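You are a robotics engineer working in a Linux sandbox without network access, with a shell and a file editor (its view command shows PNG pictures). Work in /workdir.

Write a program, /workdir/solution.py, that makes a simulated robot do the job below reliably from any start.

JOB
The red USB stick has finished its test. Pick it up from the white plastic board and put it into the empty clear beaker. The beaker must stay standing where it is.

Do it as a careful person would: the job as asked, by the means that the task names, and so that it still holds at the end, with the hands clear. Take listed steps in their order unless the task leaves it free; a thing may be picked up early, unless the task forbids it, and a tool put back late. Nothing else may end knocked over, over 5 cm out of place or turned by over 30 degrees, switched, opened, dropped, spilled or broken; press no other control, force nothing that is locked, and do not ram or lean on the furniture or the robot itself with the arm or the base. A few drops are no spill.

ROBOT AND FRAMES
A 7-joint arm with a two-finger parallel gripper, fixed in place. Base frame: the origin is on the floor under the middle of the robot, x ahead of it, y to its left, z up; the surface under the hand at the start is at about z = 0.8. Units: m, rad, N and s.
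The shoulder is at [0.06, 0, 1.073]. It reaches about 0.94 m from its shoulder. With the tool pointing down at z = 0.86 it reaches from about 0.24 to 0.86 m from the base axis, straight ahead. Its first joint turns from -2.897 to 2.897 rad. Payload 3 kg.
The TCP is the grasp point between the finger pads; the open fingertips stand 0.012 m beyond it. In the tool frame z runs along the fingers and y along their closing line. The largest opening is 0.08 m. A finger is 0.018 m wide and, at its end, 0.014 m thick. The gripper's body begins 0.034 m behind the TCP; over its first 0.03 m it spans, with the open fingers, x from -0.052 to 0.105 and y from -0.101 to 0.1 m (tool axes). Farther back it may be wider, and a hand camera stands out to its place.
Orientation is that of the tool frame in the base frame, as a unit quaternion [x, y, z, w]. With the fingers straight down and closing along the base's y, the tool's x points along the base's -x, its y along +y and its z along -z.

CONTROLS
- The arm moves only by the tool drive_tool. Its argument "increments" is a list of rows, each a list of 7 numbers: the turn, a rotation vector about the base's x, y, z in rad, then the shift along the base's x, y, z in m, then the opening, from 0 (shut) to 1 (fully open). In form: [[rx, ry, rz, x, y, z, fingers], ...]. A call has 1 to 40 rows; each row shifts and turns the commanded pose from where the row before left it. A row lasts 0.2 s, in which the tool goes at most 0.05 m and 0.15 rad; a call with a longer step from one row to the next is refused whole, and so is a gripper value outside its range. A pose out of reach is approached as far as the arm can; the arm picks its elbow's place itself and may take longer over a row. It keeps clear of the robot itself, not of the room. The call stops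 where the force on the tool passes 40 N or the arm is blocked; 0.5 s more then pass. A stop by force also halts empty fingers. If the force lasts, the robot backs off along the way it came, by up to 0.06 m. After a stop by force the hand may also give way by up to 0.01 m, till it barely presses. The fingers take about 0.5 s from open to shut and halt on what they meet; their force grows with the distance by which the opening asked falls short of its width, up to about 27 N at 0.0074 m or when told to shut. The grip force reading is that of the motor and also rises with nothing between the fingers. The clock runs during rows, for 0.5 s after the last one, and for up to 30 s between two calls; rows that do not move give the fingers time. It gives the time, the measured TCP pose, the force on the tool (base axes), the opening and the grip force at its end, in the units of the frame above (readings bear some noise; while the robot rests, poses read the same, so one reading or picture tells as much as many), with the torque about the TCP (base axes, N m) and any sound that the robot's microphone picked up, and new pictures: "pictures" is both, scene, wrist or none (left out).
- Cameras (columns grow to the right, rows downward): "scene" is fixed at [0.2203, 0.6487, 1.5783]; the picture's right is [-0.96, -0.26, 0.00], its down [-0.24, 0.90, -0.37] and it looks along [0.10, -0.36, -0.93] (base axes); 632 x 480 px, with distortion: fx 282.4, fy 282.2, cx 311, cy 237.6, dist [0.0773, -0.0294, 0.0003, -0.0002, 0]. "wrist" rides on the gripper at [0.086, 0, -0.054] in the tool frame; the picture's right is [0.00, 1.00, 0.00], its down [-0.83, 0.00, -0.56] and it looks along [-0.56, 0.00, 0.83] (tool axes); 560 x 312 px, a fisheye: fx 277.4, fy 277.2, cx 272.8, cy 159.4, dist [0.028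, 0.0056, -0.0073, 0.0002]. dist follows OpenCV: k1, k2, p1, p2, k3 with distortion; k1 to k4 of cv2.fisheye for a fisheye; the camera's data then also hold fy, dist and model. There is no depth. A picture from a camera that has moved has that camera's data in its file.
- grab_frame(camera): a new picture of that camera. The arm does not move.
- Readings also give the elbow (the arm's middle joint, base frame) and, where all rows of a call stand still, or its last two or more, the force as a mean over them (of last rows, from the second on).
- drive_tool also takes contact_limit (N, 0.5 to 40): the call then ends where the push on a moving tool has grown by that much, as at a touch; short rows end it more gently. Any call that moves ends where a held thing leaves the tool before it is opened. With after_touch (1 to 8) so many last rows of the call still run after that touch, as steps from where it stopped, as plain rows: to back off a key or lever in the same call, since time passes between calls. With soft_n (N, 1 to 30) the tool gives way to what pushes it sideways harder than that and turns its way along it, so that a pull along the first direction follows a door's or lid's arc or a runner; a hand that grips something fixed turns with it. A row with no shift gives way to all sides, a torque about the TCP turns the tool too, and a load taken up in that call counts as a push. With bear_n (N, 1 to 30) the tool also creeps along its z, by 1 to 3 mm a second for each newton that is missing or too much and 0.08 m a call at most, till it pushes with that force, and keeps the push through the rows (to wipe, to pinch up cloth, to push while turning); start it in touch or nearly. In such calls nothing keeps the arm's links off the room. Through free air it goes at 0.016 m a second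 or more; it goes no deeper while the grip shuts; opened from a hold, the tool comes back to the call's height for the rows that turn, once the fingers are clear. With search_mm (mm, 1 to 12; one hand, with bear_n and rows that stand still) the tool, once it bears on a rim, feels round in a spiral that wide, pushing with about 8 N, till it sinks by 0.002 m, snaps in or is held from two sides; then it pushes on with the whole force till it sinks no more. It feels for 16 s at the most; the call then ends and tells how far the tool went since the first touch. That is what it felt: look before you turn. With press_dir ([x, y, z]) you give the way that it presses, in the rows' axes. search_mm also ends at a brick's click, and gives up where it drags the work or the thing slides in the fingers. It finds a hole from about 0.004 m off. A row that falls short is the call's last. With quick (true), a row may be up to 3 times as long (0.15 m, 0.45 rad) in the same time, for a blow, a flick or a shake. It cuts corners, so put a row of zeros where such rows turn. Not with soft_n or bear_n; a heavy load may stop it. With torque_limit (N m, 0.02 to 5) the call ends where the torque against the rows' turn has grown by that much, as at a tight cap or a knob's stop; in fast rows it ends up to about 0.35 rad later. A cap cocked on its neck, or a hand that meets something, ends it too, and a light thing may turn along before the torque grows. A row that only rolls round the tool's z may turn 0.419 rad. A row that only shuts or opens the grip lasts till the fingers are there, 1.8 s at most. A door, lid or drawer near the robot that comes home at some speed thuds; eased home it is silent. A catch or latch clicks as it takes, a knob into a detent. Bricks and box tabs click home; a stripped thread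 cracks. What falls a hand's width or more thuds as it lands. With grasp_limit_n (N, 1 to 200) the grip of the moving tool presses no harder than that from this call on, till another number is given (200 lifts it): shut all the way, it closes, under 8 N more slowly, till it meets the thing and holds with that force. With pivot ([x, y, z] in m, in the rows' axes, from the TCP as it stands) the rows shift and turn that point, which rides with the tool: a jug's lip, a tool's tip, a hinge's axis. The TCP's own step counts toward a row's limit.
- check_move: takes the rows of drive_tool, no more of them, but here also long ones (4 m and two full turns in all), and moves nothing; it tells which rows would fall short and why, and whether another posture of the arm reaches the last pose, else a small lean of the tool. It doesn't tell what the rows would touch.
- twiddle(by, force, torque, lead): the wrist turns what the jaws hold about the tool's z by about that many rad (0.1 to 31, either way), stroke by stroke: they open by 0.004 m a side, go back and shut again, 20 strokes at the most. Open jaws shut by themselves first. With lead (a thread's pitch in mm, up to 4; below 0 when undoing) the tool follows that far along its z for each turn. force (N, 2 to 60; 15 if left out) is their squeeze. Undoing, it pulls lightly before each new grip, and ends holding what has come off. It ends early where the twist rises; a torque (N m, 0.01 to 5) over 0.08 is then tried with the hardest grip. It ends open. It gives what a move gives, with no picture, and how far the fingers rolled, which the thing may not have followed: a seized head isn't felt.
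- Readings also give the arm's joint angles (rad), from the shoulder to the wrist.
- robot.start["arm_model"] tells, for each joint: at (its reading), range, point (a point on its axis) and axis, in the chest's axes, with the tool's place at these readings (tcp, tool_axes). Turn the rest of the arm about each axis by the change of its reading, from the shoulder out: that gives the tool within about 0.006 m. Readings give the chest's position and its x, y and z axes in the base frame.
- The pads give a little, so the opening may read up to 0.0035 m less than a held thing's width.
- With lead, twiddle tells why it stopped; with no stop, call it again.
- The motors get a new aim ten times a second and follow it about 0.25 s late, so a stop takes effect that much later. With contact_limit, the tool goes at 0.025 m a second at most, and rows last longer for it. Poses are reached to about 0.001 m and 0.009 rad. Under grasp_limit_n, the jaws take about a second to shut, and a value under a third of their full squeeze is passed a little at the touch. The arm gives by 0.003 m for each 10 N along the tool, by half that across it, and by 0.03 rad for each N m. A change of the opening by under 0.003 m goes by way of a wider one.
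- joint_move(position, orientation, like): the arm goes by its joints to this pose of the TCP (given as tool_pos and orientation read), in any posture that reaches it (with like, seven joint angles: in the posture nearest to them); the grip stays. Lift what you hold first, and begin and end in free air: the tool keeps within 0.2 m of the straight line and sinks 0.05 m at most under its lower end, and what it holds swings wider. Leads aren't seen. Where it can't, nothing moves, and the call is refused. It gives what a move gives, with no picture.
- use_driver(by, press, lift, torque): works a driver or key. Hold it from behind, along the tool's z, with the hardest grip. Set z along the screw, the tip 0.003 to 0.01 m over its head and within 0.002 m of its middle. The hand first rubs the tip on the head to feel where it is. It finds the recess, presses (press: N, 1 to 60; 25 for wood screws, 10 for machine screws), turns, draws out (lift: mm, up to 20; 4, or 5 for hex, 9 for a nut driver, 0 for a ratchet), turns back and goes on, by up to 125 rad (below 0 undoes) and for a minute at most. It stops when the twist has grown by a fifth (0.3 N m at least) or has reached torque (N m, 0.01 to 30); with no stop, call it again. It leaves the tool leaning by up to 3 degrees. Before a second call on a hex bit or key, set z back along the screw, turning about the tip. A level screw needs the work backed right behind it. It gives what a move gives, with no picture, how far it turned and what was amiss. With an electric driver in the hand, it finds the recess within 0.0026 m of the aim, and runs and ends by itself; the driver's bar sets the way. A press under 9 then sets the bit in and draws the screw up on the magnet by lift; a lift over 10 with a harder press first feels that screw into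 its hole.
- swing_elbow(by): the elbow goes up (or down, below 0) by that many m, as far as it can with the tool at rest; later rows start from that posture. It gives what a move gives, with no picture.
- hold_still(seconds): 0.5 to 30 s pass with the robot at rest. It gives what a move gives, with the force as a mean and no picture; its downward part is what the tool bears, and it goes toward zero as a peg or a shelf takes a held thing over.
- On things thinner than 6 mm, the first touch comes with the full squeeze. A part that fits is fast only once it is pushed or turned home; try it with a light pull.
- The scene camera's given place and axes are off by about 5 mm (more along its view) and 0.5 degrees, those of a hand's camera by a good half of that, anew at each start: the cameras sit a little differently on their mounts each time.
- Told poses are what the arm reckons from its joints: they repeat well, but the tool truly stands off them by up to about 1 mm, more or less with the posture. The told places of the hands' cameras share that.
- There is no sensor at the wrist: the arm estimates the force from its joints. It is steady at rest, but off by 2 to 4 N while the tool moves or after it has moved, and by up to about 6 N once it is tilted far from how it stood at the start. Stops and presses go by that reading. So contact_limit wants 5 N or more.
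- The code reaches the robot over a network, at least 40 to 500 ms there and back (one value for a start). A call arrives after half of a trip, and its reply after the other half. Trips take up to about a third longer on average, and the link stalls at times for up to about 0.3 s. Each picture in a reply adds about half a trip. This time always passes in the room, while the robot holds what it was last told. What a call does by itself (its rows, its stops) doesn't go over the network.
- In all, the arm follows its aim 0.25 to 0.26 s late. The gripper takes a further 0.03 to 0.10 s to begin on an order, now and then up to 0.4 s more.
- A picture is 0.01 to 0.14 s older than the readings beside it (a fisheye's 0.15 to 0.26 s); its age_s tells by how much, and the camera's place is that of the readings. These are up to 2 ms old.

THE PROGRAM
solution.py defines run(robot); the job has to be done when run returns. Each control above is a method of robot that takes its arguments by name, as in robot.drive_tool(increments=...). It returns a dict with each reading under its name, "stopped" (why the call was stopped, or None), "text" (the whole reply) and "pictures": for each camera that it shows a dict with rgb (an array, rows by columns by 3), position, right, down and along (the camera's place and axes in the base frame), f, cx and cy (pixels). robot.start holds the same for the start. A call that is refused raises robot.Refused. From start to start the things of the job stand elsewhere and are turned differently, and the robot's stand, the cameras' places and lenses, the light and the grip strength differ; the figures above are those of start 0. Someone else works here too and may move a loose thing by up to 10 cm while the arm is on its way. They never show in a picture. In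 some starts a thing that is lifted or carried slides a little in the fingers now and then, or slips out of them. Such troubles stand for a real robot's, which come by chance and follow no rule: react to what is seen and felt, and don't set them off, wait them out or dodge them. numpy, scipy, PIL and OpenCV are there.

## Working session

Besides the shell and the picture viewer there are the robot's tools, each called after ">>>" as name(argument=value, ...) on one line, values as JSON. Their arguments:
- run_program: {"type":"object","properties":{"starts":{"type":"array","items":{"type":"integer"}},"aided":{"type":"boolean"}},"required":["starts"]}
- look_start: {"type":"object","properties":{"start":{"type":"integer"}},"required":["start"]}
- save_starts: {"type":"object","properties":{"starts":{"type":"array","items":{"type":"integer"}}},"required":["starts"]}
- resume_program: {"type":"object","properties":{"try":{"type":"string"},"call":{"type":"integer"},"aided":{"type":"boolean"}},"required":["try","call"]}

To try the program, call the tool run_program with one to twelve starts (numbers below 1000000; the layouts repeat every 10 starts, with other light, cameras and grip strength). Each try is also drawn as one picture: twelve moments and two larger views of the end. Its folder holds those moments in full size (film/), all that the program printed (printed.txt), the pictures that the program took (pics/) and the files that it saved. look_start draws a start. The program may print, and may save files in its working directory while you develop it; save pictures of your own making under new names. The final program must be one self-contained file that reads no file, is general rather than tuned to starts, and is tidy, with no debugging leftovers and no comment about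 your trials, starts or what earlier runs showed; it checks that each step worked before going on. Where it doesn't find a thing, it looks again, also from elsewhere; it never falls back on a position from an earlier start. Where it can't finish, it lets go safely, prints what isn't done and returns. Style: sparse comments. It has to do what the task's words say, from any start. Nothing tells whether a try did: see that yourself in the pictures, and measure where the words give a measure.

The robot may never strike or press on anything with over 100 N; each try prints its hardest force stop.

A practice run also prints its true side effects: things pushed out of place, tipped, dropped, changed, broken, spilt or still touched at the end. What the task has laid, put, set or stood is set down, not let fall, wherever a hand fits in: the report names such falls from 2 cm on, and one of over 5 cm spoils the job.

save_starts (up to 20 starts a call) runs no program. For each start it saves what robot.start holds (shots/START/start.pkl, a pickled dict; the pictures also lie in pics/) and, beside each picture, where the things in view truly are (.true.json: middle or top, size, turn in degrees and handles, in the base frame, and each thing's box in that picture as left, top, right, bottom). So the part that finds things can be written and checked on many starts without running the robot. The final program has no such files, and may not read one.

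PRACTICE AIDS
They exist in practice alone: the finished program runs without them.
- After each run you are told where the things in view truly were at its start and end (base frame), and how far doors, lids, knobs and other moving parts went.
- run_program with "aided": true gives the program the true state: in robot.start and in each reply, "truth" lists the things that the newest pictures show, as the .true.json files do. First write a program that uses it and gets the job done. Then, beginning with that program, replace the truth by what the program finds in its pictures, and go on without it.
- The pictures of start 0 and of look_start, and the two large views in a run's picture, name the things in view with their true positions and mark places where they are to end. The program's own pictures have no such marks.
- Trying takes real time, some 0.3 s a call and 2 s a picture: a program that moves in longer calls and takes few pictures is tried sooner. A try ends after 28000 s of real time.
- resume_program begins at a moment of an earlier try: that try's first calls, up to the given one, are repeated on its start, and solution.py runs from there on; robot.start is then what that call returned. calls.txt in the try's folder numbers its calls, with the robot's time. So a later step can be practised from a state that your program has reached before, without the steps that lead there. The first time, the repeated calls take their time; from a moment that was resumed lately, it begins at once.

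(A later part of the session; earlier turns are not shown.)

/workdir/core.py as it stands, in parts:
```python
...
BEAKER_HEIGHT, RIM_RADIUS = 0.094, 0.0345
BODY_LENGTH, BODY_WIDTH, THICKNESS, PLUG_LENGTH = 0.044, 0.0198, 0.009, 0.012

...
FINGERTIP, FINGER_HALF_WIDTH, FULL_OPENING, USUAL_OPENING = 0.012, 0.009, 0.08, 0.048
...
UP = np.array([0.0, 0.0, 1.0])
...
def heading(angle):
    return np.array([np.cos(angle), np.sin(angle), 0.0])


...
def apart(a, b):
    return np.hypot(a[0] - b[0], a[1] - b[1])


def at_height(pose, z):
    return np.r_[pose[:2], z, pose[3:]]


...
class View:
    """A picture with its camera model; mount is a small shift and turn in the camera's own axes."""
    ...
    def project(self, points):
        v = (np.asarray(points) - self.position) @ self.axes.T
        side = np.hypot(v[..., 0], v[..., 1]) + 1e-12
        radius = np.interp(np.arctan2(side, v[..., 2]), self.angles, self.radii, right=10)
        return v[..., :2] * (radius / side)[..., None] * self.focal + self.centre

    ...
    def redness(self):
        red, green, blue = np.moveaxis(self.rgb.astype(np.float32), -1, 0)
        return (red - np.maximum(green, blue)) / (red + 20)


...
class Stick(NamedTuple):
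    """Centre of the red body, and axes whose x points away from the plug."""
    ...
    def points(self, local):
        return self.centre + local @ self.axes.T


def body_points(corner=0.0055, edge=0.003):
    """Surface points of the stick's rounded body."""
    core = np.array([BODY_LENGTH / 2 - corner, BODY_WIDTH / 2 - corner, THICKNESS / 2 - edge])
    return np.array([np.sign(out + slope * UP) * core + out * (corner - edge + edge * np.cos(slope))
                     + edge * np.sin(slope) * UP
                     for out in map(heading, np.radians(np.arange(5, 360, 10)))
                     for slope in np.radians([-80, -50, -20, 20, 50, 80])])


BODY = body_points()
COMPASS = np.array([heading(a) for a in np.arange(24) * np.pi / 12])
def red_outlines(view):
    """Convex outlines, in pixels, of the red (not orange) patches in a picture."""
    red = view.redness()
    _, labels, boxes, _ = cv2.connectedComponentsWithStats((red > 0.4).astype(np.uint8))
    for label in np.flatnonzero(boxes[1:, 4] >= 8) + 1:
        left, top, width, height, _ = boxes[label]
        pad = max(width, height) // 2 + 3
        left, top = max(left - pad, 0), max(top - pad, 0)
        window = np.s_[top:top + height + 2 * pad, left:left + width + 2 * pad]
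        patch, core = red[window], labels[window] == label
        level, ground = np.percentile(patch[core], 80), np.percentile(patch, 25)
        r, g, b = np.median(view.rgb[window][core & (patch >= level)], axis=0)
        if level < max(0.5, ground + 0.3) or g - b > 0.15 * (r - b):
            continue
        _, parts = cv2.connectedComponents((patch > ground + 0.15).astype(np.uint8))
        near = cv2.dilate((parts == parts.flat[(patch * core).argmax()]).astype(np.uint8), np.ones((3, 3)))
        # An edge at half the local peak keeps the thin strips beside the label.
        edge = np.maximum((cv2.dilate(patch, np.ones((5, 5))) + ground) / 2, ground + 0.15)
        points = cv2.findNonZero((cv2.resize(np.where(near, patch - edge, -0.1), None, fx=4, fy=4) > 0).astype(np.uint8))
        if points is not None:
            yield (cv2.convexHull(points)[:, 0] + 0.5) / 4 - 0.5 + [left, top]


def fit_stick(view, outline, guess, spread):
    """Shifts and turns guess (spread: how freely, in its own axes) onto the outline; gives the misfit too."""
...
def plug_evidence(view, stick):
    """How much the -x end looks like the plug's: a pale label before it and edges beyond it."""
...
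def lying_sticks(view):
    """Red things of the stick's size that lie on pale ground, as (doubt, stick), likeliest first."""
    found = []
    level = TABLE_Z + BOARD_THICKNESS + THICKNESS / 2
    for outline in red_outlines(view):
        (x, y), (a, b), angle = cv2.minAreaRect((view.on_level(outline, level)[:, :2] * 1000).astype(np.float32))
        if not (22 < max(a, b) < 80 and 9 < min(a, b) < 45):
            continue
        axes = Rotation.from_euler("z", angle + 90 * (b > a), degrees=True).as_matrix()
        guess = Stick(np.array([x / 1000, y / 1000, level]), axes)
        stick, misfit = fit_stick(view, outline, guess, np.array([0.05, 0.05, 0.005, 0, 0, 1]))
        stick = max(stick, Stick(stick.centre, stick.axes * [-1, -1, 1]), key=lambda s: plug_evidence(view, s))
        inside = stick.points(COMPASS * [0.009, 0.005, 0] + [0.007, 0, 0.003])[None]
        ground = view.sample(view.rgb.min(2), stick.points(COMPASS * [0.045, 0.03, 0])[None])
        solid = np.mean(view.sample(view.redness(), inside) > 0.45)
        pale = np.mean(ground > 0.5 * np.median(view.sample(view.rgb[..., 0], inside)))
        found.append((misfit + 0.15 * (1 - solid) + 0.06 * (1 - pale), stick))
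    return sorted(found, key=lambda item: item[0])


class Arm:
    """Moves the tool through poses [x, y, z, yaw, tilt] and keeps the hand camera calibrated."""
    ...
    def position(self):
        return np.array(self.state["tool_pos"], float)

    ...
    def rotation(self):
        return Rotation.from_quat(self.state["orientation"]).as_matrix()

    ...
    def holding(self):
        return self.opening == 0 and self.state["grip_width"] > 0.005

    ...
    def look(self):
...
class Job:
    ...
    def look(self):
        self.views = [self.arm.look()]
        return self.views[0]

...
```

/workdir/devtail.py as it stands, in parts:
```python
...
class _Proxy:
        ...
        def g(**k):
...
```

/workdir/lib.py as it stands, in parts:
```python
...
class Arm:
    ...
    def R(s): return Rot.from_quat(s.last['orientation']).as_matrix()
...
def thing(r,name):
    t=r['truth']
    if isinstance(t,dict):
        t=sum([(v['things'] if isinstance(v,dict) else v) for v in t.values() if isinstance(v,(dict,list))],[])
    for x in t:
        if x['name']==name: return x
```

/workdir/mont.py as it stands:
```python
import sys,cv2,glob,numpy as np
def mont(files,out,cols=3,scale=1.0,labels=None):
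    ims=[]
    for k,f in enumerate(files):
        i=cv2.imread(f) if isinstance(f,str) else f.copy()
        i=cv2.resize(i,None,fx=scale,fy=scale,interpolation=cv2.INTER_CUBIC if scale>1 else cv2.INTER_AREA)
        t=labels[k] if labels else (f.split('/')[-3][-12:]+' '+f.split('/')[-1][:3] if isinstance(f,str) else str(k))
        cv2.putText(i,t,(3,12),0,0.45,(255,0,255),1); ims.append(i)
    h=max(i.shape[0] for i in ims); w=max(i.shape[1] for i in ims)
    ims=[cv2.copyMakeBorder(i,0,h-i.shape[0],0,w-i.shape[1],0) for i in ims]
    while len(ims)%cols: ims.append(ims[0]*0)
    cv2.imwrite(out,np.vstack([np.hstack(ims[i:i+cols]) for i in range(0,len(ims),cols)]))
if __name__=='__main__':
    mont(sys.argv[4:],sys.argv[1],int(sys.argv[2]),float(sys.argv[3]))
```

>>> run_program(starts=[60,61,62,63], aided=true)

```text
start 60: the program ran to its end; ended at 72 s after 36 calls; force stops 0; side effects: none; picture: runs/009_start60/film.png
truly, at the start (base frame, m): usb stick middle [0.315, 0.751, 0.817], turned 91.0 degrees; lab beaker middle [0.045, 0.496, 0.847], turned 15.0 degrees
truly, at the end (base frame, m): usb stick middle [0.045, 0.498, 0.808], turned 94.0 degrees; lab beaker middle [0.044, 0.498, 0.847], turned 17.0 degrees; crimp pin middle [0.169, 0.403, 0.803], turned -157.0 degrees; folded cardboard strip middle [-0.164, 0.743, 0.852], turned 48.0 degrees; red test lead middle [0.361, 0.496, 0.803]; white plastic board middle [0.251, 0.753, 0.806], turned 45.0 degrees
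truly, parts that move: pendant reverse key slides from 0 (shut) to 2 (open) mm: -0 at the start, -0 to -0 on the way, -0 at the end; pendant stop key slides from 0 (shut) to 2 (open) mm: -0 at the start, -0 to -0 on the way, -0 at the end; pendant minus key slides from 0 (shut) to 2 (open) mm: -0 at the start, -0 to -0 on the way, -0 at the end; pendant run key slides from 0 (shut) to 2 (open) mm: -0 at the start, -0 to -0 on the way, -0 at the end; pendant power key slides from 0 (shut) to 2 (open) mm: -0 at the start, -0 to -0 on the way, -0 at the end; emergency stop button slides from 0 (shut) to 5 (open) mm: 0 at the start, 0 to 0 on the way, 0 at the end; pendant plus key slides from 0 (shut) to 2 (open) mm: -0 at the start, -0 to -0 on the way, -0 at the end
plan r0.79 turn 3.5 skew 0.00 tilt -0.25 shift 2 gap 0.17
pick True t 51.8 w 0.0187 z 0.8275 match 0.95 rimerr [0.9, 0.2, -1.2]
 hold z0.950 True mid [8.1, -1.0, 5.4] pitch 11 true [3.3, 0.4, 10.1] 14 off [-3.5, -0.1]
 hold z0.924 True mid [8.2, -1.1, 5.3] pitch 11 true [4.0, 0.9, 10.0] 15 off [-4.5, 0.9]
 hold z0.889 True mid [8.3, -1.0, 5.3] pitch 12 true [3.7, 0.4, 10.3] 14 off [-2.5, 0.9]
in beaker True t 72.0
Done: the red USB stick lies in the beaker.

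start 61: the program ran to its end; ended at 356 s after 198 calls; force stops 0; side effects: none; picture: runs/009_start61/film.png
truly, at the start (base frame, m): usb stick middle [0.289, 0.735, 0.817], turned 54.0 degrees; lab beaker middle [0.136, 0.419, 0.847], turned 149.0 degrees
truly, at the end (base frame, m): usb stick middle [0.288, 0.742, 0.817], turned 114.0 degrees; lab beaker middle [0.136, 0.42, 0.847], turned 149.0 degrees; crimp pin middle [0.204, 0.297, 0.803], turned -157.0 degrees; red test lead middle [0.396, 0.39, 0.803]; white plastic board middle [0.287, 0.647, 0.806], turned 45.0 degrees; folded cardboard strip middle [-0.129, 0.636, 0.852], turned 47.0 degrees
truly, parts that move: emergency stop button slides from 0 (shut) to 5 (open) mm: 0 at the start, 0 to 0 on the way, 0 at the end; pendant minus key slides from 0 (shut) to 2 (open) mm: -0 at the start, -0 to -0 on the way, -0 at the end; pendant run key slides from 0 (shut) to 2 (open) mm: -0 at the start, -0 to -0 on the way, -0 at the end; pendant reverse key slides from 0 (shut) to 2 (open) mm: -0 at the start, -0 to -0 on the way, -0 at the end; pendant stop key slides from 0 (shut) to 2 (open) mm: -0 at the start, -0 to -0 on the way, -0 at the end; pendant plus key slides from 0 (shut) to 2 (open) mm: -0 at the start, -0 to -0 on the way, -0 at the end; pendant power key slides from 0 (shut) to 2 (open) mm: -0 at the start, -0 to -0 on the way, -0 at the end; blue button slides from 0 (shut) to 4 (open) mm: -0 at the start, -0 to -0 on the way, -0 at the end

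 STOP 54 ['go', 'put_in', '_run_code'] stopped in row 11: the force on the tool chan [0.14, 0.426, 0.911] [-0.3, 0.0, 1.6]
 hold z0.950 False mid [7.8, 0.5, 5.1] pitch 4 true [1.2, -0.2, 12.7] 2 off [-5.3, -0.9]
 set down
in beaker False t 141.3
plan r0.77 turn 2.9 skew 0.00 tilt 0.00 shift 2 gap 0.22
pick True t 171.6 w 0.0188 z 0.8266 match 0.94 rimerr [0.5, 0.1, -1.3]
 hold z0.950 True mid [6.5, 0.2, 5.6] pitch 3 true [0.9, 0.3, 11.2] 2 off [-1.8, -0.9]
 hold z0.924 True mid [7.5, 0.1, 4.7] pitch 4 true [0.7, -0.6, 11.5] 1 off [-6.2, -0.2]
 STOP 97 ['go', 'put_in', '_run_code'] stopped in row 10: the force on the tool chan [0.139, 0.426, 0.911] [0.1, -0.4, 0.3]
 hold z0.950 False mid [7.5, 0.1, 4.7] pitch 4 true [-0.3, 0.4, 13.8] 3 off [-6.9, 0.7]
 STOP 106 ['go', 'travel', 'set_down'] stopped in row 2: the held thing left the too [0.287, 0.743, 0.907] [0.2, 0.7, -0.5]
 set down
in beaker False t 208.7
plan r0.78 turn 2.9 skew 0.00 tilt 0.00 shift 2 gap 0.21
pick True t 232.7 w 0.0188 z 0.8267 match 0.94 rimerr [0.5, 0.2, -0.7]
 hold z0.950 True mid [6.0, -0.0, 5.1] pitch 2 true [1.5, 0.3, 9.1] 0 off [-1.7, -0.9]
 hold z0.924 True mid [7.8, 0.0, 4.4] pitch 3 true [1.7, 0.0, 10.3] 0 off [-4.8, -0.1]
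 STOP 134 ['go', 'put_in', '_run_code'] stopped in row 11: the force on the tool chan [0.139, 0.427, 0.91] [-1.0, 0.5, -0.1]
 hold z0.950 False mid [7.8, 0.0, 4.4] pitch 3 true [1.5, -0.4, 12.2] 1 off [-5.7, 0.1]
 STOP 142 ['go', 'travel', 'set_down'] stopped in row 20: the held thing left the to [0.248, 0.663, 0.949] [0.3, -0.2, -3.2]
 set down
in beaker False t 265.4
plan r0.62 turn 3.9 skew 0.00 tilt 0.00 shift 2 gap 0.02
pick True t 291.8 w 0.0188 z 0.8265 match 0.94 rimerr [0.4, 0.3, -1.4]
 hold z0.949 True mid [4.9, -0.3, 5.8] pitch 2 true [1.2, -0.4, 9.4] 0 off [-1.0, -0.2]
 hold z0.924 True mid [4.1, -0.2, 6.5] pitch 2 true [0.3, -0.0, 9.7] 0 off [-4.1, -0.6]
 STOP 170 ['go', 'put_in', '_run_code'] stopped in row 12: the force on the tool chan [0.133, 0.425, 0.908] [-0.8, -0.2, -1.0]
 hold z0.951 True mid [6.4, 0.2, 6.1] pitch 0 true [0.7, -0.2, 11.7] 1 off [-3.8, -0.4]
 hold z0.924 True mid [5.8, 0.1, 6.7] pitch 1 true [0.3, -0.7, 11.7] 0 off [-7.0, -0.5]
 STOP 180 ['go', 'put_in', '_run_code'] stopped in row 10: the force on the tool chan [0.14, 0.422, 0.911] [-0.5, 0.0, -0.6]
 hold z0.951 False mid [5.8, 0.1, 6.7] pitch 1 true [0.6, 0.4, 11.7] 0 off [-4.7, 0.4]
 set down
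in beaker False t 354.4
Not done: the stick could not be got into the beaker

start 62: the program ran to its end; ended at 109 s after 58 calls; force stops 0; side effects: none; picture: runs/009_start62/film.png
truly, at the start (base frame, m): usb stick middle [0.233, 0.625, 0.817], turned -167.0 degrees; lab beaker middle [0.017, 0.519, 0.847], turned 53.0 degrees; red test lead middle [0.396, 0.39, 0.803]; crimp pin middle [0.204, 0.297, 0.803], turned -157.0 degrees
truly, at the end (base frame, m): usb stick middle [0.018, 0.52, 0.808], turned -167.0 degrees; lab beaker middle [0.016, 0.52, 0.847], turned 51.0 degrees; folded cardboard strip middle [-0.129, 0.636, 0.852], turned 48.0 degrees; crimp pin middle [0.204, 0.297, 0.803], turned -157.0 degrees; white plastic board middle [0.287, 0.647, 0.806], turned 45.0 degrees; red test lead middle [0.396, 0.39, 0.803]
truly, parts that move: pendant reverse key slides from 0 (shut) to 2 (open) mm: -0 at the start, -0 to -0 on the way, -0 at the end; pendant minus key slides from 0 (shut) to 2 (open) mm: -0 at the start, -0 to -0 on the way, -0 at the end; emergency stop button slides from 0 (shut) to 5 (open) mm: 0 at the start, 0 to 0 on the way, 0 at the end; pendant run key slides from 0 (shut) to 2 (open) mm: -0 at the start, -0 to -0 on the way, -0 at the end; pendant stop key slides from 0 (shut) to 2 (open) mm: -0 at the start, -0 to -0 on the way, -0 at the end; pendant plus key slides from 0 (shut) to 2 (open) mm: -0 at the start, -0 to -0 on the way, -0 at the end; pendant power key slides from 0 (shut) to 2 (open) mm: -0 at the start, -0 to -0 on the way, -0 at the end
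plan r0.65 turn 5.2 skew 0.00 tilt 0.00 shift 2 gap 0.14
pick True t 35.0 w 0.0188 z 0.8255 match 0.94 rimerr [-0.1, -0.5, -0.7]
 hold z0.950 False mid [37.3, 3.1, -19.2] pitch 12 true [0.9, 0.1, 9.0] 1 off [-0.3, 0.5]
 set down
in beaker False t 61.8
plan r0.66 turn 2.1 skew 0.00 tilt 0.00 shift 2 gap 0.09
pick True t 90.4 w 0.0188 z 0.8256 match 0.94 rimerr [-0.1, -0.5, -0.8]
 hold z0.950 True mid [-1.5, 1.5, 5.7] pitch 5 true [-2.3, 0.5, 8.8] 0 off [0.1, 0.4]
 hold z0.923 True mid [-2.8, 0.3, 5.9] pitch 9 true [-2.8, -0.3, 8.5] 0 off [-1.4, -2.0]
 hold z0.889 True mid [-5.7, 0.2, 3.8] pitch -9 true [-2.8, -0.0, 8.3] 0 off [0.3, -0.5]
in beaker True t 108.7
Done: the red USB stick lies in the beaker.

start 63: the program ran to its end; ended at 61 s after 35 calls; force stops 0; side effects: none; picture: runs/009_start63/film.png
truly, at the start (base frame, m): usb stick middle [0.254, 0.52, 0.817], turned -73.0 degrees; lab beaker middle [0.109, 0.445, 0.847], turned 159.0 degrees; crimp pin middle [0.169, 0.332, 0.803], turned -157.0 degrees; red test lead middle [0.361, 0.425, 0.803]
truly, at the end (base frame, m): usb stick middle [0.105, 0.444, 0.808], turned -63.0 degrees; lab beaker middle [0.108, 0.444, 0.847], turned 159.0 degrees; crimp pin middle [0.169, 0.332, 0.803], turned -157.0 degrees; red test lead middle [0.361, 0.425, 0.803]; white plastic board middle [0.251, 0.682, 0.806], turned 45.0 degrees
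truly, parts that move: pendant reverse key slides from 0 (shut) to 2 (open) mm: -0 at the start, -0 to -0 on the way, -0 at the end; pendant power key slides from 0 (shut) to 2 (open) mm: -0 at the start, -0 to -0 on the way, -0 at the end; pendant minus key slides from 0 (shut) to 2 (open) mm: -0 at the start, -0 to -0 on the way, -0 at the end; pendant stop key slides from 0 (shut) to 2 (open) mm: -0 at the start, -0 to -0 on the way, -0 at the end; pendant run key slides from 0 (shut) to 2 (open) mm: -0 at the start, -0 to -0 on the way, -0 at the end
plan r0.55 turn 3.8 skew 0.00 tilt 0.00 shift 2 gap 0.02
plan r0.60 turn 3.8 skew 0.00 tilt 0.00 shift 2 gap 0.03
pick True t 43.4 w 0.0188 z 0.8261 match 0.94 rimerr [-0.3, -0.5, -0.5]
 hold z0.950 True mid [-3.5, 0.2, 9.2] pitch 2 true [-2.1, -0.6, 8.8] 0 off [1.0, -0.6]
 hold z0.924 True mid [-3.7, -1.1, 8.1] pitch 5 true [-2.9, -0.4, 8.4] 1 off [1.0, -0.6]
 hold z0.890 True mid [-5.9, -0.1, 7.3] pitch -14 true [-2.9, -0.0, 8.4] 0 off [1.2, 1.7]
in beaker True t 60.9
Done: the red USB stick lies in the beaker.
```

```bash
cd /workdir; head -c 1500 runs/009_start61/printed.txt; cat > t12.py <<'E'
import pickle,glob,sys
from core import *
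from lib import thing
from mont import mont
class Fake:
    Refused=Exception
    def __init__(s,S): s.start=S
    def drive_tool(s,**k): return s.next
def replay(run):
    L=pickle.load(open(f'runs/{run}/log.pkl','rb'))
    return L
def views(run,S):
    L=replay(run); F=Fake(S); A=Arm(F)
    for i,r in enumerate(L):
        if r['stack'][:2]==['rest','look']:
            F.next=r; A.opening=USUAL_OPENING if abs(r['grip_width']-0.048)<0.002 else 0
            yield i,r,A,A.look()
def truth_stick(r):
    t=thing(r,'usb stick'); y=np.radians(t['yaw'])
    return Stick(np.array(t['centre'])+0.006*heading(y),Rotation.from_euler('z',y).as_matrix()),t
if __name__=='__main__':
  ims=[];labs=[]
  for run in sys.argv[1:]:
    L=replay(run); S=[r for r in L if r['stack'][:2]==['rest','look']][0]; n=0
    for i,r,A,v in views(run,S):
        if 'put_in' in r['stack'] and r['stack'][3]=='put_in' and n<3:
            n+=1
            st,t=truth_stick(r); u=np.array([280,205]); k=2
            im=cv2.warpAffine(v.rgb[...,::-1],np.array([[k,0,160-k*u[0]],[0,k,200-k*u[1]]],float),(320,400),flags=cv2.INTER_CUBIC)
            for o in red_outlines(v): cv2.polylines(im,[np.rint((o-u)*k+[160,200]).astype(np.int32)],True,(0,255,0),1)
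            h=cv2.convexHull(v.project(st.points(BODY)).astype(np.float32))[:,0]
            cv2.polylines(im,[np.rint((h-u)*k+[160,200]).astype(np.int32)],True,(255,255,0),1)
            ims.append(im); labs.append('%s %d'%(run[-3:],i))
  mont(ims,'v/a.png',6,1,labs)
E
python3 t12.py 009_start60 009_start61 009_start62 009_start63
```

```text
plan r0.77 turn 6.0 skew 0.00 tilt 0.00 shift 2 gap 0.26
pick True t 35.8 w 0.0188 z 0.8268 match 0.94 rimerr [0.4, 0.1, -1.3]
 hold z0.950 False mid [27.9, -1.9, -15.7] pitch -22 true [-2.5, 0.2, 9.3] 1 off [0.4, 0.6]
 set down
in beaker False t 63.1
plan r0.78 turn 2.8 skew 0.00 tilt 0.00 shift 2 gap 0.21
pick True t 91.9 w 0.0188 z 0.8268 match 0.94 rimerr [0.4, 0.1, -1.1]
 hold z0.950 True mid [7.4, 0.4, 5.5] pitch 4 true [1.5, 0.3, 11.3] 1 off [-1.2, -0.0]
 hold z0.924 True mid [7.8, 0.5, 5.1] pitch 4 true [1.2, -0.5, 11.2] 1 off [-6.8, -1.0]
 STOP 54 ['go', 'put_in', '_run_code'] stopped in row 11: the force on the tool chan [0.14, 0.426, 0.911] [-0.3, 0.0, 1.6]
 hold z0.950 False mid [7.8, 0.5, 5.1] pitch 4 true [1.2, -0.2, 12.7] 2 off [-5.3, -0.9]
 set down
in beaker False t 141.3
plan r0.77 turn 2.9 skew 0.00 tilt 0.00 shift 2 gap 0.22
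pick True t 171.6 w 0.0188 z 0.8266 match 0.94 rimerr [0.5, 0.1, -1.3]
 hold z0.950 True mid [6.5, 0.2, 5.6] pitch 3 true [0.9, 0.3, 11.2] 2 off [-1.8, -0.9]
 hold z0.924 True mid [7.5, 0.1, 4.7] pitch 4 true [0.7, -0.6, 11.5] 1 off [-6.2, -0.2]
 STOP 97 ['go', 'put_in', '_run_code'] stopped in row 10: the force on the tool chan [0.139, 0.426, 0.911] [0.1, -0.4, 0.3]
 hold z0.950 False mid [7.5, 0.1, 4.7] pitch 4 true [-0.3, 0.4, 13.8] 3 off [-6.9, 0.7]
 STOP 106 ['go', 'travel', 'set_down'] stopped in row 2: the held thing left the too [0.287, 0.743, 0.907] [0.2, 0.7, -0.5]
 set down
in beaker False t 208.7
plan r0.78 turn 2.9 skew 0.
```

View /workdir/v/a.png

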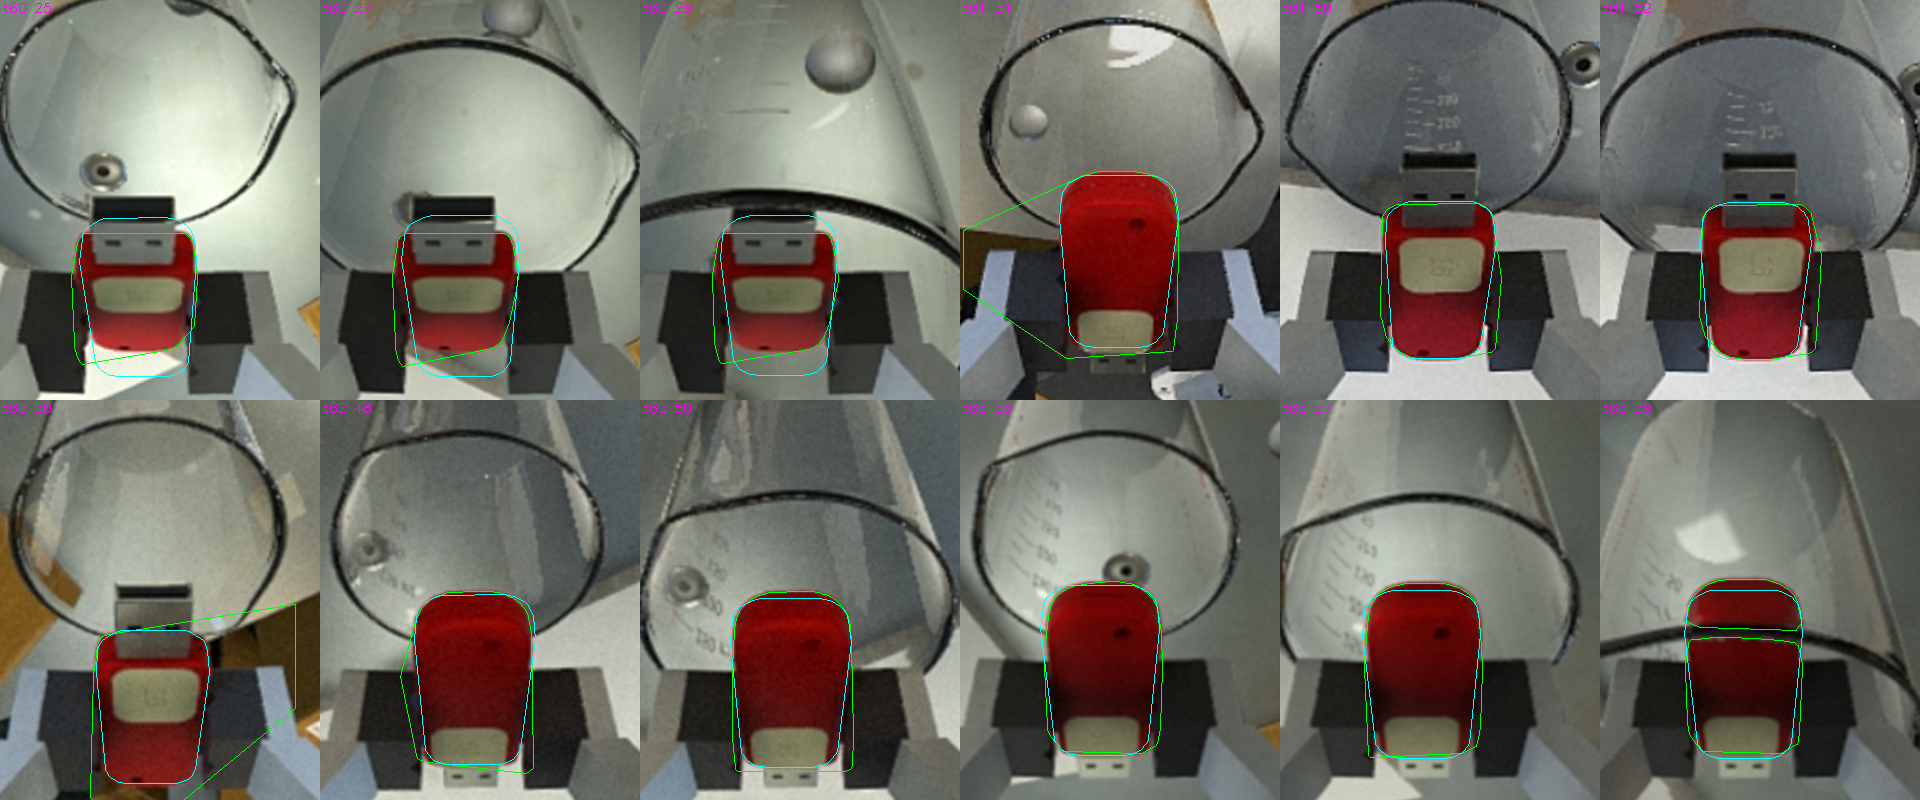

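```bash
cd /workdir; python3 - <<'E'
s=open('core.py').read()
s=s.replace("return (red - np.maximum(green, blue)) / (red + 20)","return (red - np.maximum(green, blue) - np.maximum(green - blue, 0) / 2) / (red + 20)")
s=s.replace("left, top, width, height, _ = boxes[label]","left, top, width, height, area = boxes[label]")
s=s.replace('''        _, parts = cv2.connectedComponents((patch > ground + 0.15).astype(np.uint8))
''','''        faintest = max(ground + 0.15, min(np.sqrt(area) / 130, 0.4))
        _, parts = cv2.connectedComponents((patch > faintest).astype(np.uint8))
''')
s=s.replace("+ ground) / 2, ground + 0.15)","+ ground) / 2, faintest)")
open('core.py','w').write(s)
E
python3 t11.py | tail -34 | head -22
cat > t13.py <<'E'
from t12 import *
import core
def truth_in(r,A,pitch_sign):
    t=thing(r,'usb stick'); return (np.array(t['centre'])-A.position)@A.rotation,t
rows=[]
for run in sys.argv[1:]:
    L=replay(run); S=[r for r in L if r['stack'][:2]==['rest','look']][0]; prior=None
    for i,r,A,v in views(run,S):
        if r['stack'][3:4]==['put_in'] and A.position[2]>0.9 and r['grip_width']>0.01:
            j=max(k for k in range(i) if L[k]['stack'][:3]==['rest','grip','pick']); g=L[j]
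            st,_=truth_stick([x for x in L[:j] if x.get('truth') and thing(x,'usb stick')][-1]); R=Rotation.from_quat(g['orientation']).as_matrix()
            held=Stick((st.centre-g['tool_pos'])@R*[1,0,1]+[0.001,0,0],R.T@st.axes)
            guess=Stick(A.position+A.rotation@held.centre,A.rotation@held.axes)
            mid,t=truth_in(r,A,1); out=[]
            for spread in ([0.004,0.002,0.002,0.03,0.06,0.05],[0.004,0.002,0.001,0.03,0.03,0.05],[0.004,0.002,0.004,0.03,0.1,0.05]):
                fits=[fit_stick(v,o,guess,np.array(spread)) for o in red_outlines(v) if apart(o.mean(0),v.project(guess.centre))<60]
                s,q=min(fits,key=lambda f:f[1]); e=((s.middle-A.position)@A.rotation-mid)*1000
                out.append('%5.1f %5.1f %5.1f p%3.0f q%.3f'%(*e,np.degrees(np.arcsin((A.rotation.T@s.axes)[2,0])),q))
            print(run[-3:],'%3d'%i,'plugside',int(np.sign(-held.axes[0,0])),'z %.1f tilt %d'%(mid[2]*1000,t['tilt']),' | '.join(out))
E
python3 t13.py 009_start6{0,1,2,3}; python3 t12.py 009_start6{0,1,2,3}; python3 - <<'E'
import pickle
for n in (60,61,62,63):
    L=pickle.load(open(f'/workdir/runs/009_start{n}/log.pkl','rb')); k=0
    for i,r in enumerate(L):
        if 'touch' in r['stack'] and 'pick' in r['stack'] and k<2: k+=1; print(n,i,r['t'],r['tool_pos'][2],r['contact_force'],(r['stopped'] or '')[:20])
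E
```

```text
204 7.725544452667236 169 111
scene 40 q [0.042  0.0614 0.133 ] err [[4.0, 3.5, 2.0], [12.0, 11.0, 9.0]] yaw [ 6. 13. 36.] ev [0.29 0.95]
wrist 33 q [0.043  0.0698 0.371 ] err [[4.0, 3.0, 8.0], [26.0, 14.0, 28.0]] yaw [  8.   23.6 157. ] ev [0.15 0.9 ]
survey 12 q [0.041  0.0518 0.056 ] err [[4.0, 7.0, 13.5], [15.0, 10.0, 23.0]] yaw [ 9.  12.8 19. ] ev [0.75 0.88]
rim 35 q [0.035  0.0584 0.174 ] err [[12.0, 5.0, 12.0], [33.0, 29.0, 26.0]] yaw [  6.   19.6 157. ] ev [0.   0.98]
stick 31 q [0.01  0.032 0.042] err [[3.0, 2.0, 3.0], [14.0, 21.0, 17.0]] yaw [ 1.  4. 10.] ev [0.6  1.12]
cal 18 q [0.009 0.01  0.023] err [[2.0, 2.0, 2.0], [4.0, 4.0, 3.0]] yaw [1. 1. 4.] ev [1.11  1.205]
shots/48 wrist 0.371 [14, -9, 0] -109 0.15
005_start38 rim 0.174 [33, -3, -26] 10 0.09
shots/0 wrist 0.151 [13, 14, -16] 157 0.46
004_start20 rim 0.143 [16, 29, -12] -15 0.0
shots/19 scene 0.133 [6, 4, -2] -5 0.55
shots/49 scene 0.115 [1, -4, -3] -13 0.54
shots/6 scene 0.092 [-4, -2, -3] 9 0.57
005_start25 rim 0.091 [25, 15, -15] -157 0.1
shots/46 wrist 0.078 [26, -9, -24] 13 0.68
shots/56 wrist 0.071 [8, -3, -12] 16 0.66
shots/16 scene 0.065 [4, -8, -1] 10 0.65
shots/42 wrist 0.065 [4, -1, -8] 0 0.87
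bad
004_start26 stick 0.01 [0.651, 0.281, 0.816]
004_start28 stick 0.01 [0.243, 0.635, 0.818]
t60  25 plugside 1 z 10.1 tilt 14   3.1  -0.5  -2.0 p 16 q0.009 |   2.8  -0.5  -1.7 p 15 q0.010 |   3.3  -0.5  -2.1 p 16 q0.009
t60  27 plugside 1 z 10.0 tilt 15   2.4  -1.0  -1.9 p 16 q0.010 |   2.1  -1.1  -1.5 p 15 q0.010 |   2.6  -1.0  -2.0 p 16 q0.009
t61  21 plugside -1 z 9.3 tilt 1  -0.9   0.2  -0.3 p  3 q0.010 |  -0.9   0.2  -0.3 p  3 q0.010 |  -1.0   0.2  -0.3 p  3 q0.009
t61  50 plugside 1 z 11.3 tilt 1   1.5  -0.2  -1.1 p  1 q0.008 |   1.6  -0.2  -1.1 p  1 q0.008 |   1.5  -0.2  -1.0 p  1 q0.008
t61  52 plugside 1 z 11.2 tilt 1   1.3   0.6  -0.6 p  1 q0.008 |   1.5   0.6  -0.7 p  1 q0.008 |   1.3   0.6  -0.5 p  1 q0.007
t61  60 plugside 1 z 12.7 tilt 2   2.7   0.2  -1.8 p  3 q0.008 |   2.9   0.2  -1.9 p  3 q0.009 |   2.6   0.2  -1.7 p  3 q0.007
t61  93 plugside 1 z 11.2 tilt 2   1.8  -0.2  -1.3 p  2 q0.007 |   1.8  -0.2  -1.3 p  2 q0.008 |   1.8  -0.2  -1.3 p  2 q0.007
t61  95 plugside 1 z 11.5 tilt 1   1.8   0.6  -1.3 p  2 q0.008 |   1.8   0.6  -1.4 p  2 q0.008 |   1.7   0.6  -1.3 p  2 q0.008
t61 103 plugside 1 z 13.8 tilt 3   3.9  -0.4  -2.3 p  4 q0.008 |   4.2  -0.4  -2.5 p  4 q0.010 |   3.8  -0.4  -2.1 p  4 q0.007
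t61 130 plugside 1 z 9.1 tilt 0   1.4  -0.2  -0.8 p -0 q0.008 |   1.0  -0.2  -0.4 p -0 q0.009 |   1.6  -0.2  -1.0 p  0 q0.008
t61 132 plugside 1 z 10.3 tilt 0   1.3  -0.0  -0.9 p  1 q0.007 |   1.1   0.0  -0.7 p  0 q0.008 |   1.4  -0.0  -0.9 p  1 q0.007
t61 140 plugside 1 z 12.2 tilt 1   1.9   0.3  -0.8 p  2 q0.008 |   2.1   0.3  -1.0 p  2 q0.009 |   1.8   0.3  -0.7 p  2 q0.007
t61 166 plugside 1 z 9.4 tilt 0   1.0   0.4  -0.8 p  0 q0.008 |   0.6   0.4  -0.5 p  0 q0.008 |   1.1   0.3  -1.0 p  1 q0.008
t61 168 plugside 1 z 9.7 tilt 0   1.4   0.1  -0.8 p  0 q0.007 |   1.2   0.1  -0.6 p -0 q0.007 |   1.5   0.1  -0.9 p  0 q0.007
t61 176 plugside 1 z 11.7 tilt 1   1.9   0.2  -1.0 p  1 q0.008 |   2.1   0.2  -1.2 p  1 q0.009 |   1.7   0.2  -0.8 p  1 q0.008
t61 178 plugside 1 z 11.7 tilt 0   1.6   0.8  -0.5 p  1 q0.007 |   1.9   0.8  -0.8 p  1 q0.008 |   1.4   0.8  -0.3 p  1 q0.007
t61 186 plugside 1 z 11.7 tilt 0   2.5  -0.5  -1.6 p  1 q0.009 |   2.6  -0.5  -1.7 p  1 q0.009 |   2.4  -0.5  -1.5 p  1 q0.009
t62  20 plugside 1 z 9.0 tilt 1   2.9  -0.1  -2.5 p  2 q0.009 |   2.2  -0.1  -1.9 p  1 q0.010 |   3.2  -0.1  -2.7 p  2 q0.009
t62  48 plugside -1 z 8.8 tilt 0  -2.8  -0.4   1.8 p  3 q0.009 |  -2.0  -0.4   1.2 p  2 q0.010 |  -3.2  -0.3   2.1 p  3 q0.009
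t62  50 plugside -1 z 8.5 tilt 0  -2.1   0.4   2.0 p  2 q0.009 |  -1.3   0.4   1.4 p  1 q0.010 |  -2.5   0.4   2.2 p  3 q0.009
t63  25 plugside -1 z 8.8 tilt 0  -3.3   0.7   2.4 p  2 q0.010 |  -2.5   0.7   1.7 p  1 q0.011 |  -3.8   0.7   2.7 p  3 q0.010
t63  27 plugside -1 z 8.4 tilt 1  -2.4   0.4   2.5 p  2 q0.010 |  -1.6   0.4   1.9 p  1 q0.011 |  -2.8   0.4   2.9 p  3 q0.010
60 19 47.1 0.8265 [0.1, -0.2, -0.9] stopped in row 18: t
60 20 48.0 0.8275 [0.3, 0.1, -1.3] 
61 15 32.1 0.8258 [-0.7, 0.2, 0.9] stopped in row 16: t
61 16 32.8 0.8269 [-0.7, 0.6, -0.9] 
62 14 31.0 0.8248 [2.0, 0.7, 0.7] stopped in row 18: t
62 15 31.8 0.8257 [2.7, 1.8, -0.8] 
63 19 39.5 0.825 [1.9, -2.2, 1.6] stopped in row 16: t
63 20 40.4 0.8263 [2.4, -1.9, -0.6] 
```

View /workdir/v/a.png

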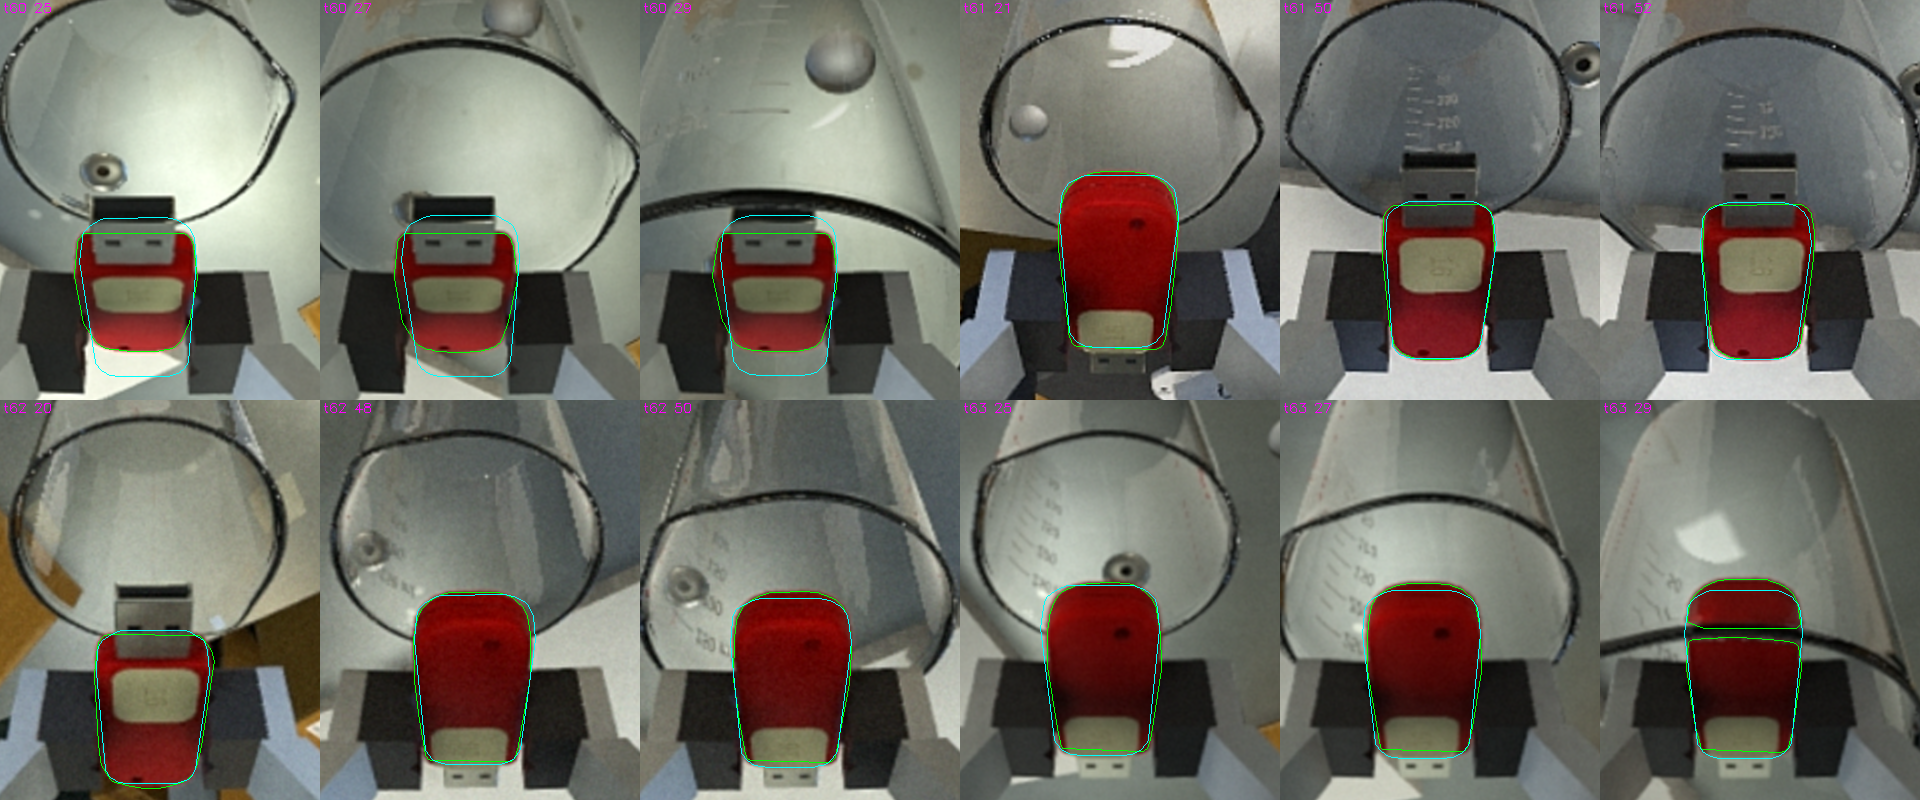

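```bash
cd /workdir; python3 - <<'E'
s=open('core.py').read()
s=s.replace("return (red - np.maximum(green, blue) - np.maximum(green - blue, 0) / 2) / (red + 20)","orange = np.maximum(green - blue - 0.2 * red, 0)\n        return (red - np.maximum(green, blue) - orange) / (red + 20)")
open('core.py','w').write(s)
E
python3 t11.py | tail -34 | head -7
cat > t14.py <<'E'
from t12 import *
def shape(L,W,T,c0,c1,e,dx,taper):
    P=[]
    for out in map(heading,np.radians(np.arange(5,360,10))):
        c=c1 if out[0]>0 else c0
        w=W-(taper if out[0]>0 else 0)
        for sl in np.radians([-80,-50,-20,20,50,80]):
            P.append(np.sign(out+sl*UP)*[L/2-c,w/2-c,T/2-e]+out*(c-e+e*np.cos(sl))+e*np.sin(sl)*UP+[dx,0,0])
    return np.array(P)
obs=[]
for run in sys.argv[1:]:
    L=replay(run); S=[r for r in L if r['stack'][:2]==['rest','look']][0]; tmp=[]
    for i,r,A,v in views(run,S):
        t=thing(r,'usb stick')
        if not t or t['tilt']>1: continue
        hand=r['stack'][3:4]==['put_in'] and A.position[2]>0.9 and r['grip_width']>0.01
        near='pick' in r['stack'] and A.position[2]<0.88
        if hand or near:
            st,_=truth_stick(r)
            if near: st=Stick(at_height(st.centre,0.8175),st.axes)
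            O=[o for o in red_outlines(v) if apart(o.mean(0),v.project(st.centre))<25]
            if O: tmp.append((v.picture,st,(O[0]@COMPASS[:,:2].T).max(0),hand))
    obs+=[(View(p,A.mount),st,e,h) for p,st,e,h in tmp]
print(len(obs),sum(o[3] for o in obs))
C=COMPASS[:,:2]; Pj=np.eye(24)-C@np.linalg.pinv(C)*0.8
def res(x):
    B=shape(*(x/1000))
    return np.concatenate([Pj@((v.project(st.points(B))@C.T).max(0)-e) for v,st,e,h in obs])
x0=np.array([44,19.8,9,5.5,5.5,3,0,0.])
print('before',np.sqrt(np.mean(res(x0)**2)))
F=least_squares(res,x0,loss='soft_l1'); print(F.x.round(2),np.sqrt(np.mean(F.fun**2)))
F=least_squares(lambda x:res(np.r_[x,0,0]),x0[:6],loss='soft_l1'); print(F.x.round(2),np.sqrt(np.mean(F.fun**2)))
E
python3 t14.py 009_start6{0,1,2,3}
```

```text
204 6.935100555419922 170 109
scene 40 q [0.0295 0.0594 0.129 ] err [[3.0, 3.0, 2.0], [12.0, 10.0, 4.0]] yaw [ 3.5 11.1 34. ] ev [0.26  0.925]
wrist 34 q [0.037  0.0689 0.358 ] err [[4.0, 3.0, 6.5], [19.0, 15.0, 28.0]] yaw [  3.5  23.1 157. ] ev [0.13 0.82]
survey 12 q [0.0305 0.0505 0.055 ] err [[4.5, 4.0, 9.5], [15.0, 10.0, 23.0]] yaw [ 5.5 10.8 13. ] ev [0.8  0.85]
rim 35 q [0.031  0.0532 0.174 ] err [[9.0, 4.0, 10.0], [33.0, 29.0, 26.0]] yaw [  3.  19. 157.] ev [0.07 0.92]
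stick 31 q [0.01  0.017 0.042] err [[3.0, 2.0, 2.0], [14.0, 21.0, 15.0]] yaw [1. 2. 6.] ev [0.54 1.06]
cal 18 q [0.008 0.01  0.01 ] err [[2.0, 2.0, 1.0], [4.0, 4.0, 3.0]] yaw [1. 1. 1.] ev [1.07  1.165]
37 17
before 0.934483863783643
[43.43 19.37  7.92  3.11  7.73  1.24  0.4   0.2 ] 0.49769308720945127
[41.64 17.35  6.34  2.32  6.74 -1.05] 0.527313865569043
```

```bash
cd /workdir; python3 - <<'E'
s=open('core.py').read()
s=s.replace("0.044, 0.0198, 0.009, 0.012","0.0435, 0.0194, 0.008, 0.013")
a=s.index("def body_points"); b=s.index("BODY = body_points()")
s=s[:a]+'''def body_points(edge=0.0015):
    """Surface points of the stick's body, which is rounder at the end away from the plug."""
    points = []
    for out in map(heading, np.radians(np.arange(5, 360, 10))):
        corner = 0.0077 if out[0] > 0 else 0.003
        core = np.array([BODY_LENGTH / 2 - corner, BODY_WIDTH / 2 - corner, THICKNESS / 2 - edge])
        for slope in np.radians([-70, -25, 25, 70]):
            bulge = out * (corner - edge + edge * np.cos(slope)) + UP * edge * np.sin(slope)
            points.append(np.sign(out + slope * UP) * core + bulge)
    return np.array(points)


'''+s[b:]
a=s.index("        axes = Rotation.from_euler(\"z\", angle"); b=s.index("        inside = stick.points")
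s=s[:a]+'''        fits = []
        for yaw in angle + 90 * (b > a) + np.array([0, 180]):
            guess = Stick(np.array([x / 1000, y / 1000, level]), Rotation.from_euler("z", yaw, degrees=True).as_matrix())
            fits.append(fit_stick(view, outline, guess, np.array([0.05, 0.05, 0.005, 0, 0, 1])))
        stick, misfit = max(fits, key=lambda fit: plug_evidence(view, fit[0]) - 10 * fit[1])
'''+s[b:]
open('core.py','w').write(s)
E
python3 t11.py | tail -34 | sed -n '1,7p;20,26p'; sed -i 's/0.006\*heading(y)/0.0065*heading(y)/' t12.py;  python3 t13.py 009_start6{0,1,2,3}
```

```text
204 7.9691081047058105 169 110
scene 40 q [0.0285 0.0616 0.129 ] err [[4.0, 3.0, 2.0], [12.0, 11.0, 4.0]] yaw [ 3.5  9.2 34. ] ev [0.26  0.925]
wrist 34 q [0.04  0.071 0.354] err [[4.5, 4.0, 7.0], [20.0, 16.0, 27.0]] yaw [  3.   23.1 157. ] ev [0.17 0.8 ]
survey 12 q [0.0325 0.0535 0.062 ] err [[4.5, 4.5, 9.0], [15.0, 11.0, 23.0]] yaw [ 3.5  9.9 13. ] ev [0.78  0.865]
rim 34 q [0.0345 0.0434 0.144 ] err [[8.5, 5.0, 9.0], [26.0, 30.0, 18.0]] yaw [  2.   19.7 158. ] ev [0.02 0.94]
stick 31 q [0.004 0.017 0.045] err [[3.0, 2.0, 2.0], [14.0, 20.0, 16.0]] yaw [1. 2. 5.] ev [0.5  1.07]
cal 18 q [0.003 0.004 0.009] err [[2.0, 2.0, 1.0], [4.0, 4.0, 5.0]] yaw [1. 1. 1.] ev [1.08 1.17]
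bad
004_start28 stick 0.003 [0.244, 0.634, 0.818]
004_start26 stick 0.005 [0.652, 0.281, 0.816]
004_start20 survey 0.078 [-0.506, 1.018, 0.815]
shots/18 scene 0.097 [0.347, 0.998, 0.819]
shots/42 scene 0.097 [0.374, 0.892, 0.816]
004_start29 rim 0.098 [0.326, 0.98, 0.831]
t60  25 plugside 1 z 10.1 tilt 14   1.6  -0.6  -1.2 p 15 q0.009 |   1.3  -0.6  -0.9 p 15 q0.009 |   1.7  -0.6  -1.3 p 15 q0.009
t60  27 plugside 1 z 10.0 tilt 15   0.8  -1.1  -1.0 p 15 q0.009 |   0.6  -1.1  -0.8 p 15 q0.009 |   0.9  -1.1  -1.1 p 15 q0.009
t61  21 plugside -1 z 9.3 tilt 1   1.0   0.1  -1.3 p  1 q0.003 |   0.8   0.1  -1.2 p  1 q0.005 |   1.1   0.1  -1.5 p  1 q0.003
t61  50 plugside 1 z 11.3 tilt 1   0.3  -0.2  -0.5 p  1 q0.003 |   0.4  -0.2  -0.7 p  1 q0.004 |   0.2  -0.2  -0.4 p  1 q0.003
t61  52 plugside 1 z 11.2 tilt 1   0.2   0.6  -0.2 p  1 q0.003 |   0.4   0.6  -0.4 p  1 q0.004 |   0.1   0.6  -0.1 p  1 q0.003
t61  60 plugside 1 z 12.7 tilt 2   1.6   0.2  -1.4 p  2 q0.004 |   1.8   0.2  -1.6 p  2 q0.006 |   1.5   0.2  -1.4 p  2 q0.003
t61  93 plugside 1 z 11.2 tilt 2   0.5  -0.1  -0.6 p  2 q0.003 |   0.6  -0.1  -0.8 p  2 q0.004 |   0.4  -0.1  -0.6 p  1 q0.003
t61  95 plugside 1 z 11.5 tilt 1   0.6   0.6  -0.9 p  2 q0.003 |   0.7   0.6  -1.0 p  2 q0.004 |   0.5   0.6  -0.8 p  1 q0.003
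t61 103 plugside 1 z 13.8 tilt 3   2.7  -0.4  -1.7 p  3 q0.005 |   2.9  -0.4  -1.9 p  3 q0.008 |   2.6  -0.4  -1.6 p  3 q0.004
t61 130 plugside 1 z 9.1 tilt 0   0.3  -0.2  -0.5 p -0 q0.003 |   0.0  -0.2  -0.2 p -1 q0.004 |   0.5  -0.2  -0.6 p -0 q0.003
t61 132 plugside 1 z 10.3 tilt 0   0.2   0.0  -0.5 p  0 q0.003 |   0.2   0.0  -0.5 p  0 q0.003 |   0.2   0.0  -0.5 p  0 q0.003
t61 140 plugside 1 z 12.2 tilt 1   1.0   0.3  -0.6 p  1 q0.003 |   1.1   0.3  -0.7 p  1 q0.005 |   0.8   0.3  -0.5 p  1 q0.002
t61 166 plugside 1 z 9.4 tilt 0  -0.2   0.4  -0.4 p -0 q0.003 |  -0.3   0.4  -0.3 p -0 q0.003 |  -0.1   0.4  -0.5 p  0 q0.003
t61 168 plugside 1 z 9.7 tilt 0   0.2   0.1  -0.3 p -0 q0.003 |   0.2   0.1  -0.3 p -0 q0.003 |   0.2   0.1  -0.3 p -0 q0.003
t61 176 plugside 1 z 11.7 tilt 1   0.6   0.2  -0.4 p  1 q0.004 |   0.9   0.2  -0.7 p  1 q0.005 |   0.4   0.2  -0.3 p  1 q0.004
t61 178 plugside 1 z 11.7 tilt 0   0.3   0.8   0.0 p  0 q0.004 |   0.6   0.8  -0.2 p  1 q0.006 |   0.1   0.8   0.2 p  0 q0.003
t61 186 plugside 1 z 11.7 tilt 0   1.4  -0.5  -1.2 p  0 q0.003 |   1.6  -0.5  -1.4 p  0 q0.004 |   1.3  -0.5  -1.1 p  0 q0.003
t62  20 plugside 1 z 9.0 tilt 1   2.0  -0.2  -2.3 p  1 q0.006 |   1.5  -0.2  -1.9 p  0 q0.007 |   2.2  -0.2  -2.5 p  1 q0.006
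t62  48 plugside -1 z 8.8 tilt 0  -0.7  -0.4   0.6 p  1 q0.003 |  -0.4  -0.4   0.4 p  0 q0.004 |  -0.8  -0.4   0.8 p  1 q0.003
t62  50 plugside -1 z 8.5 tilt 0  -0.0   0.4   0.9 p  0 q0.003 |   0.2   0.4   0.7 p  0 q0.004 |  -0.2   0.4   1.0 p  1 q0.003
t63  25 plugside -1 z 8.8 tilt 0  -1.4   0.7   1.4 p  0 q0.004 |  -1.1   0.7   1.1 p  0 q0.004 |  -1.6   0.7   1.5 p  1 q0.004
t63  27 plugside -1 z 8.4 tilt 1  -0.5   0.4   1.5 p  0 q0.003 |  -0.2   0.4   1.3 p -0 q0.003 |  -0.6   0.4   1.6 p  0 q0.003
```

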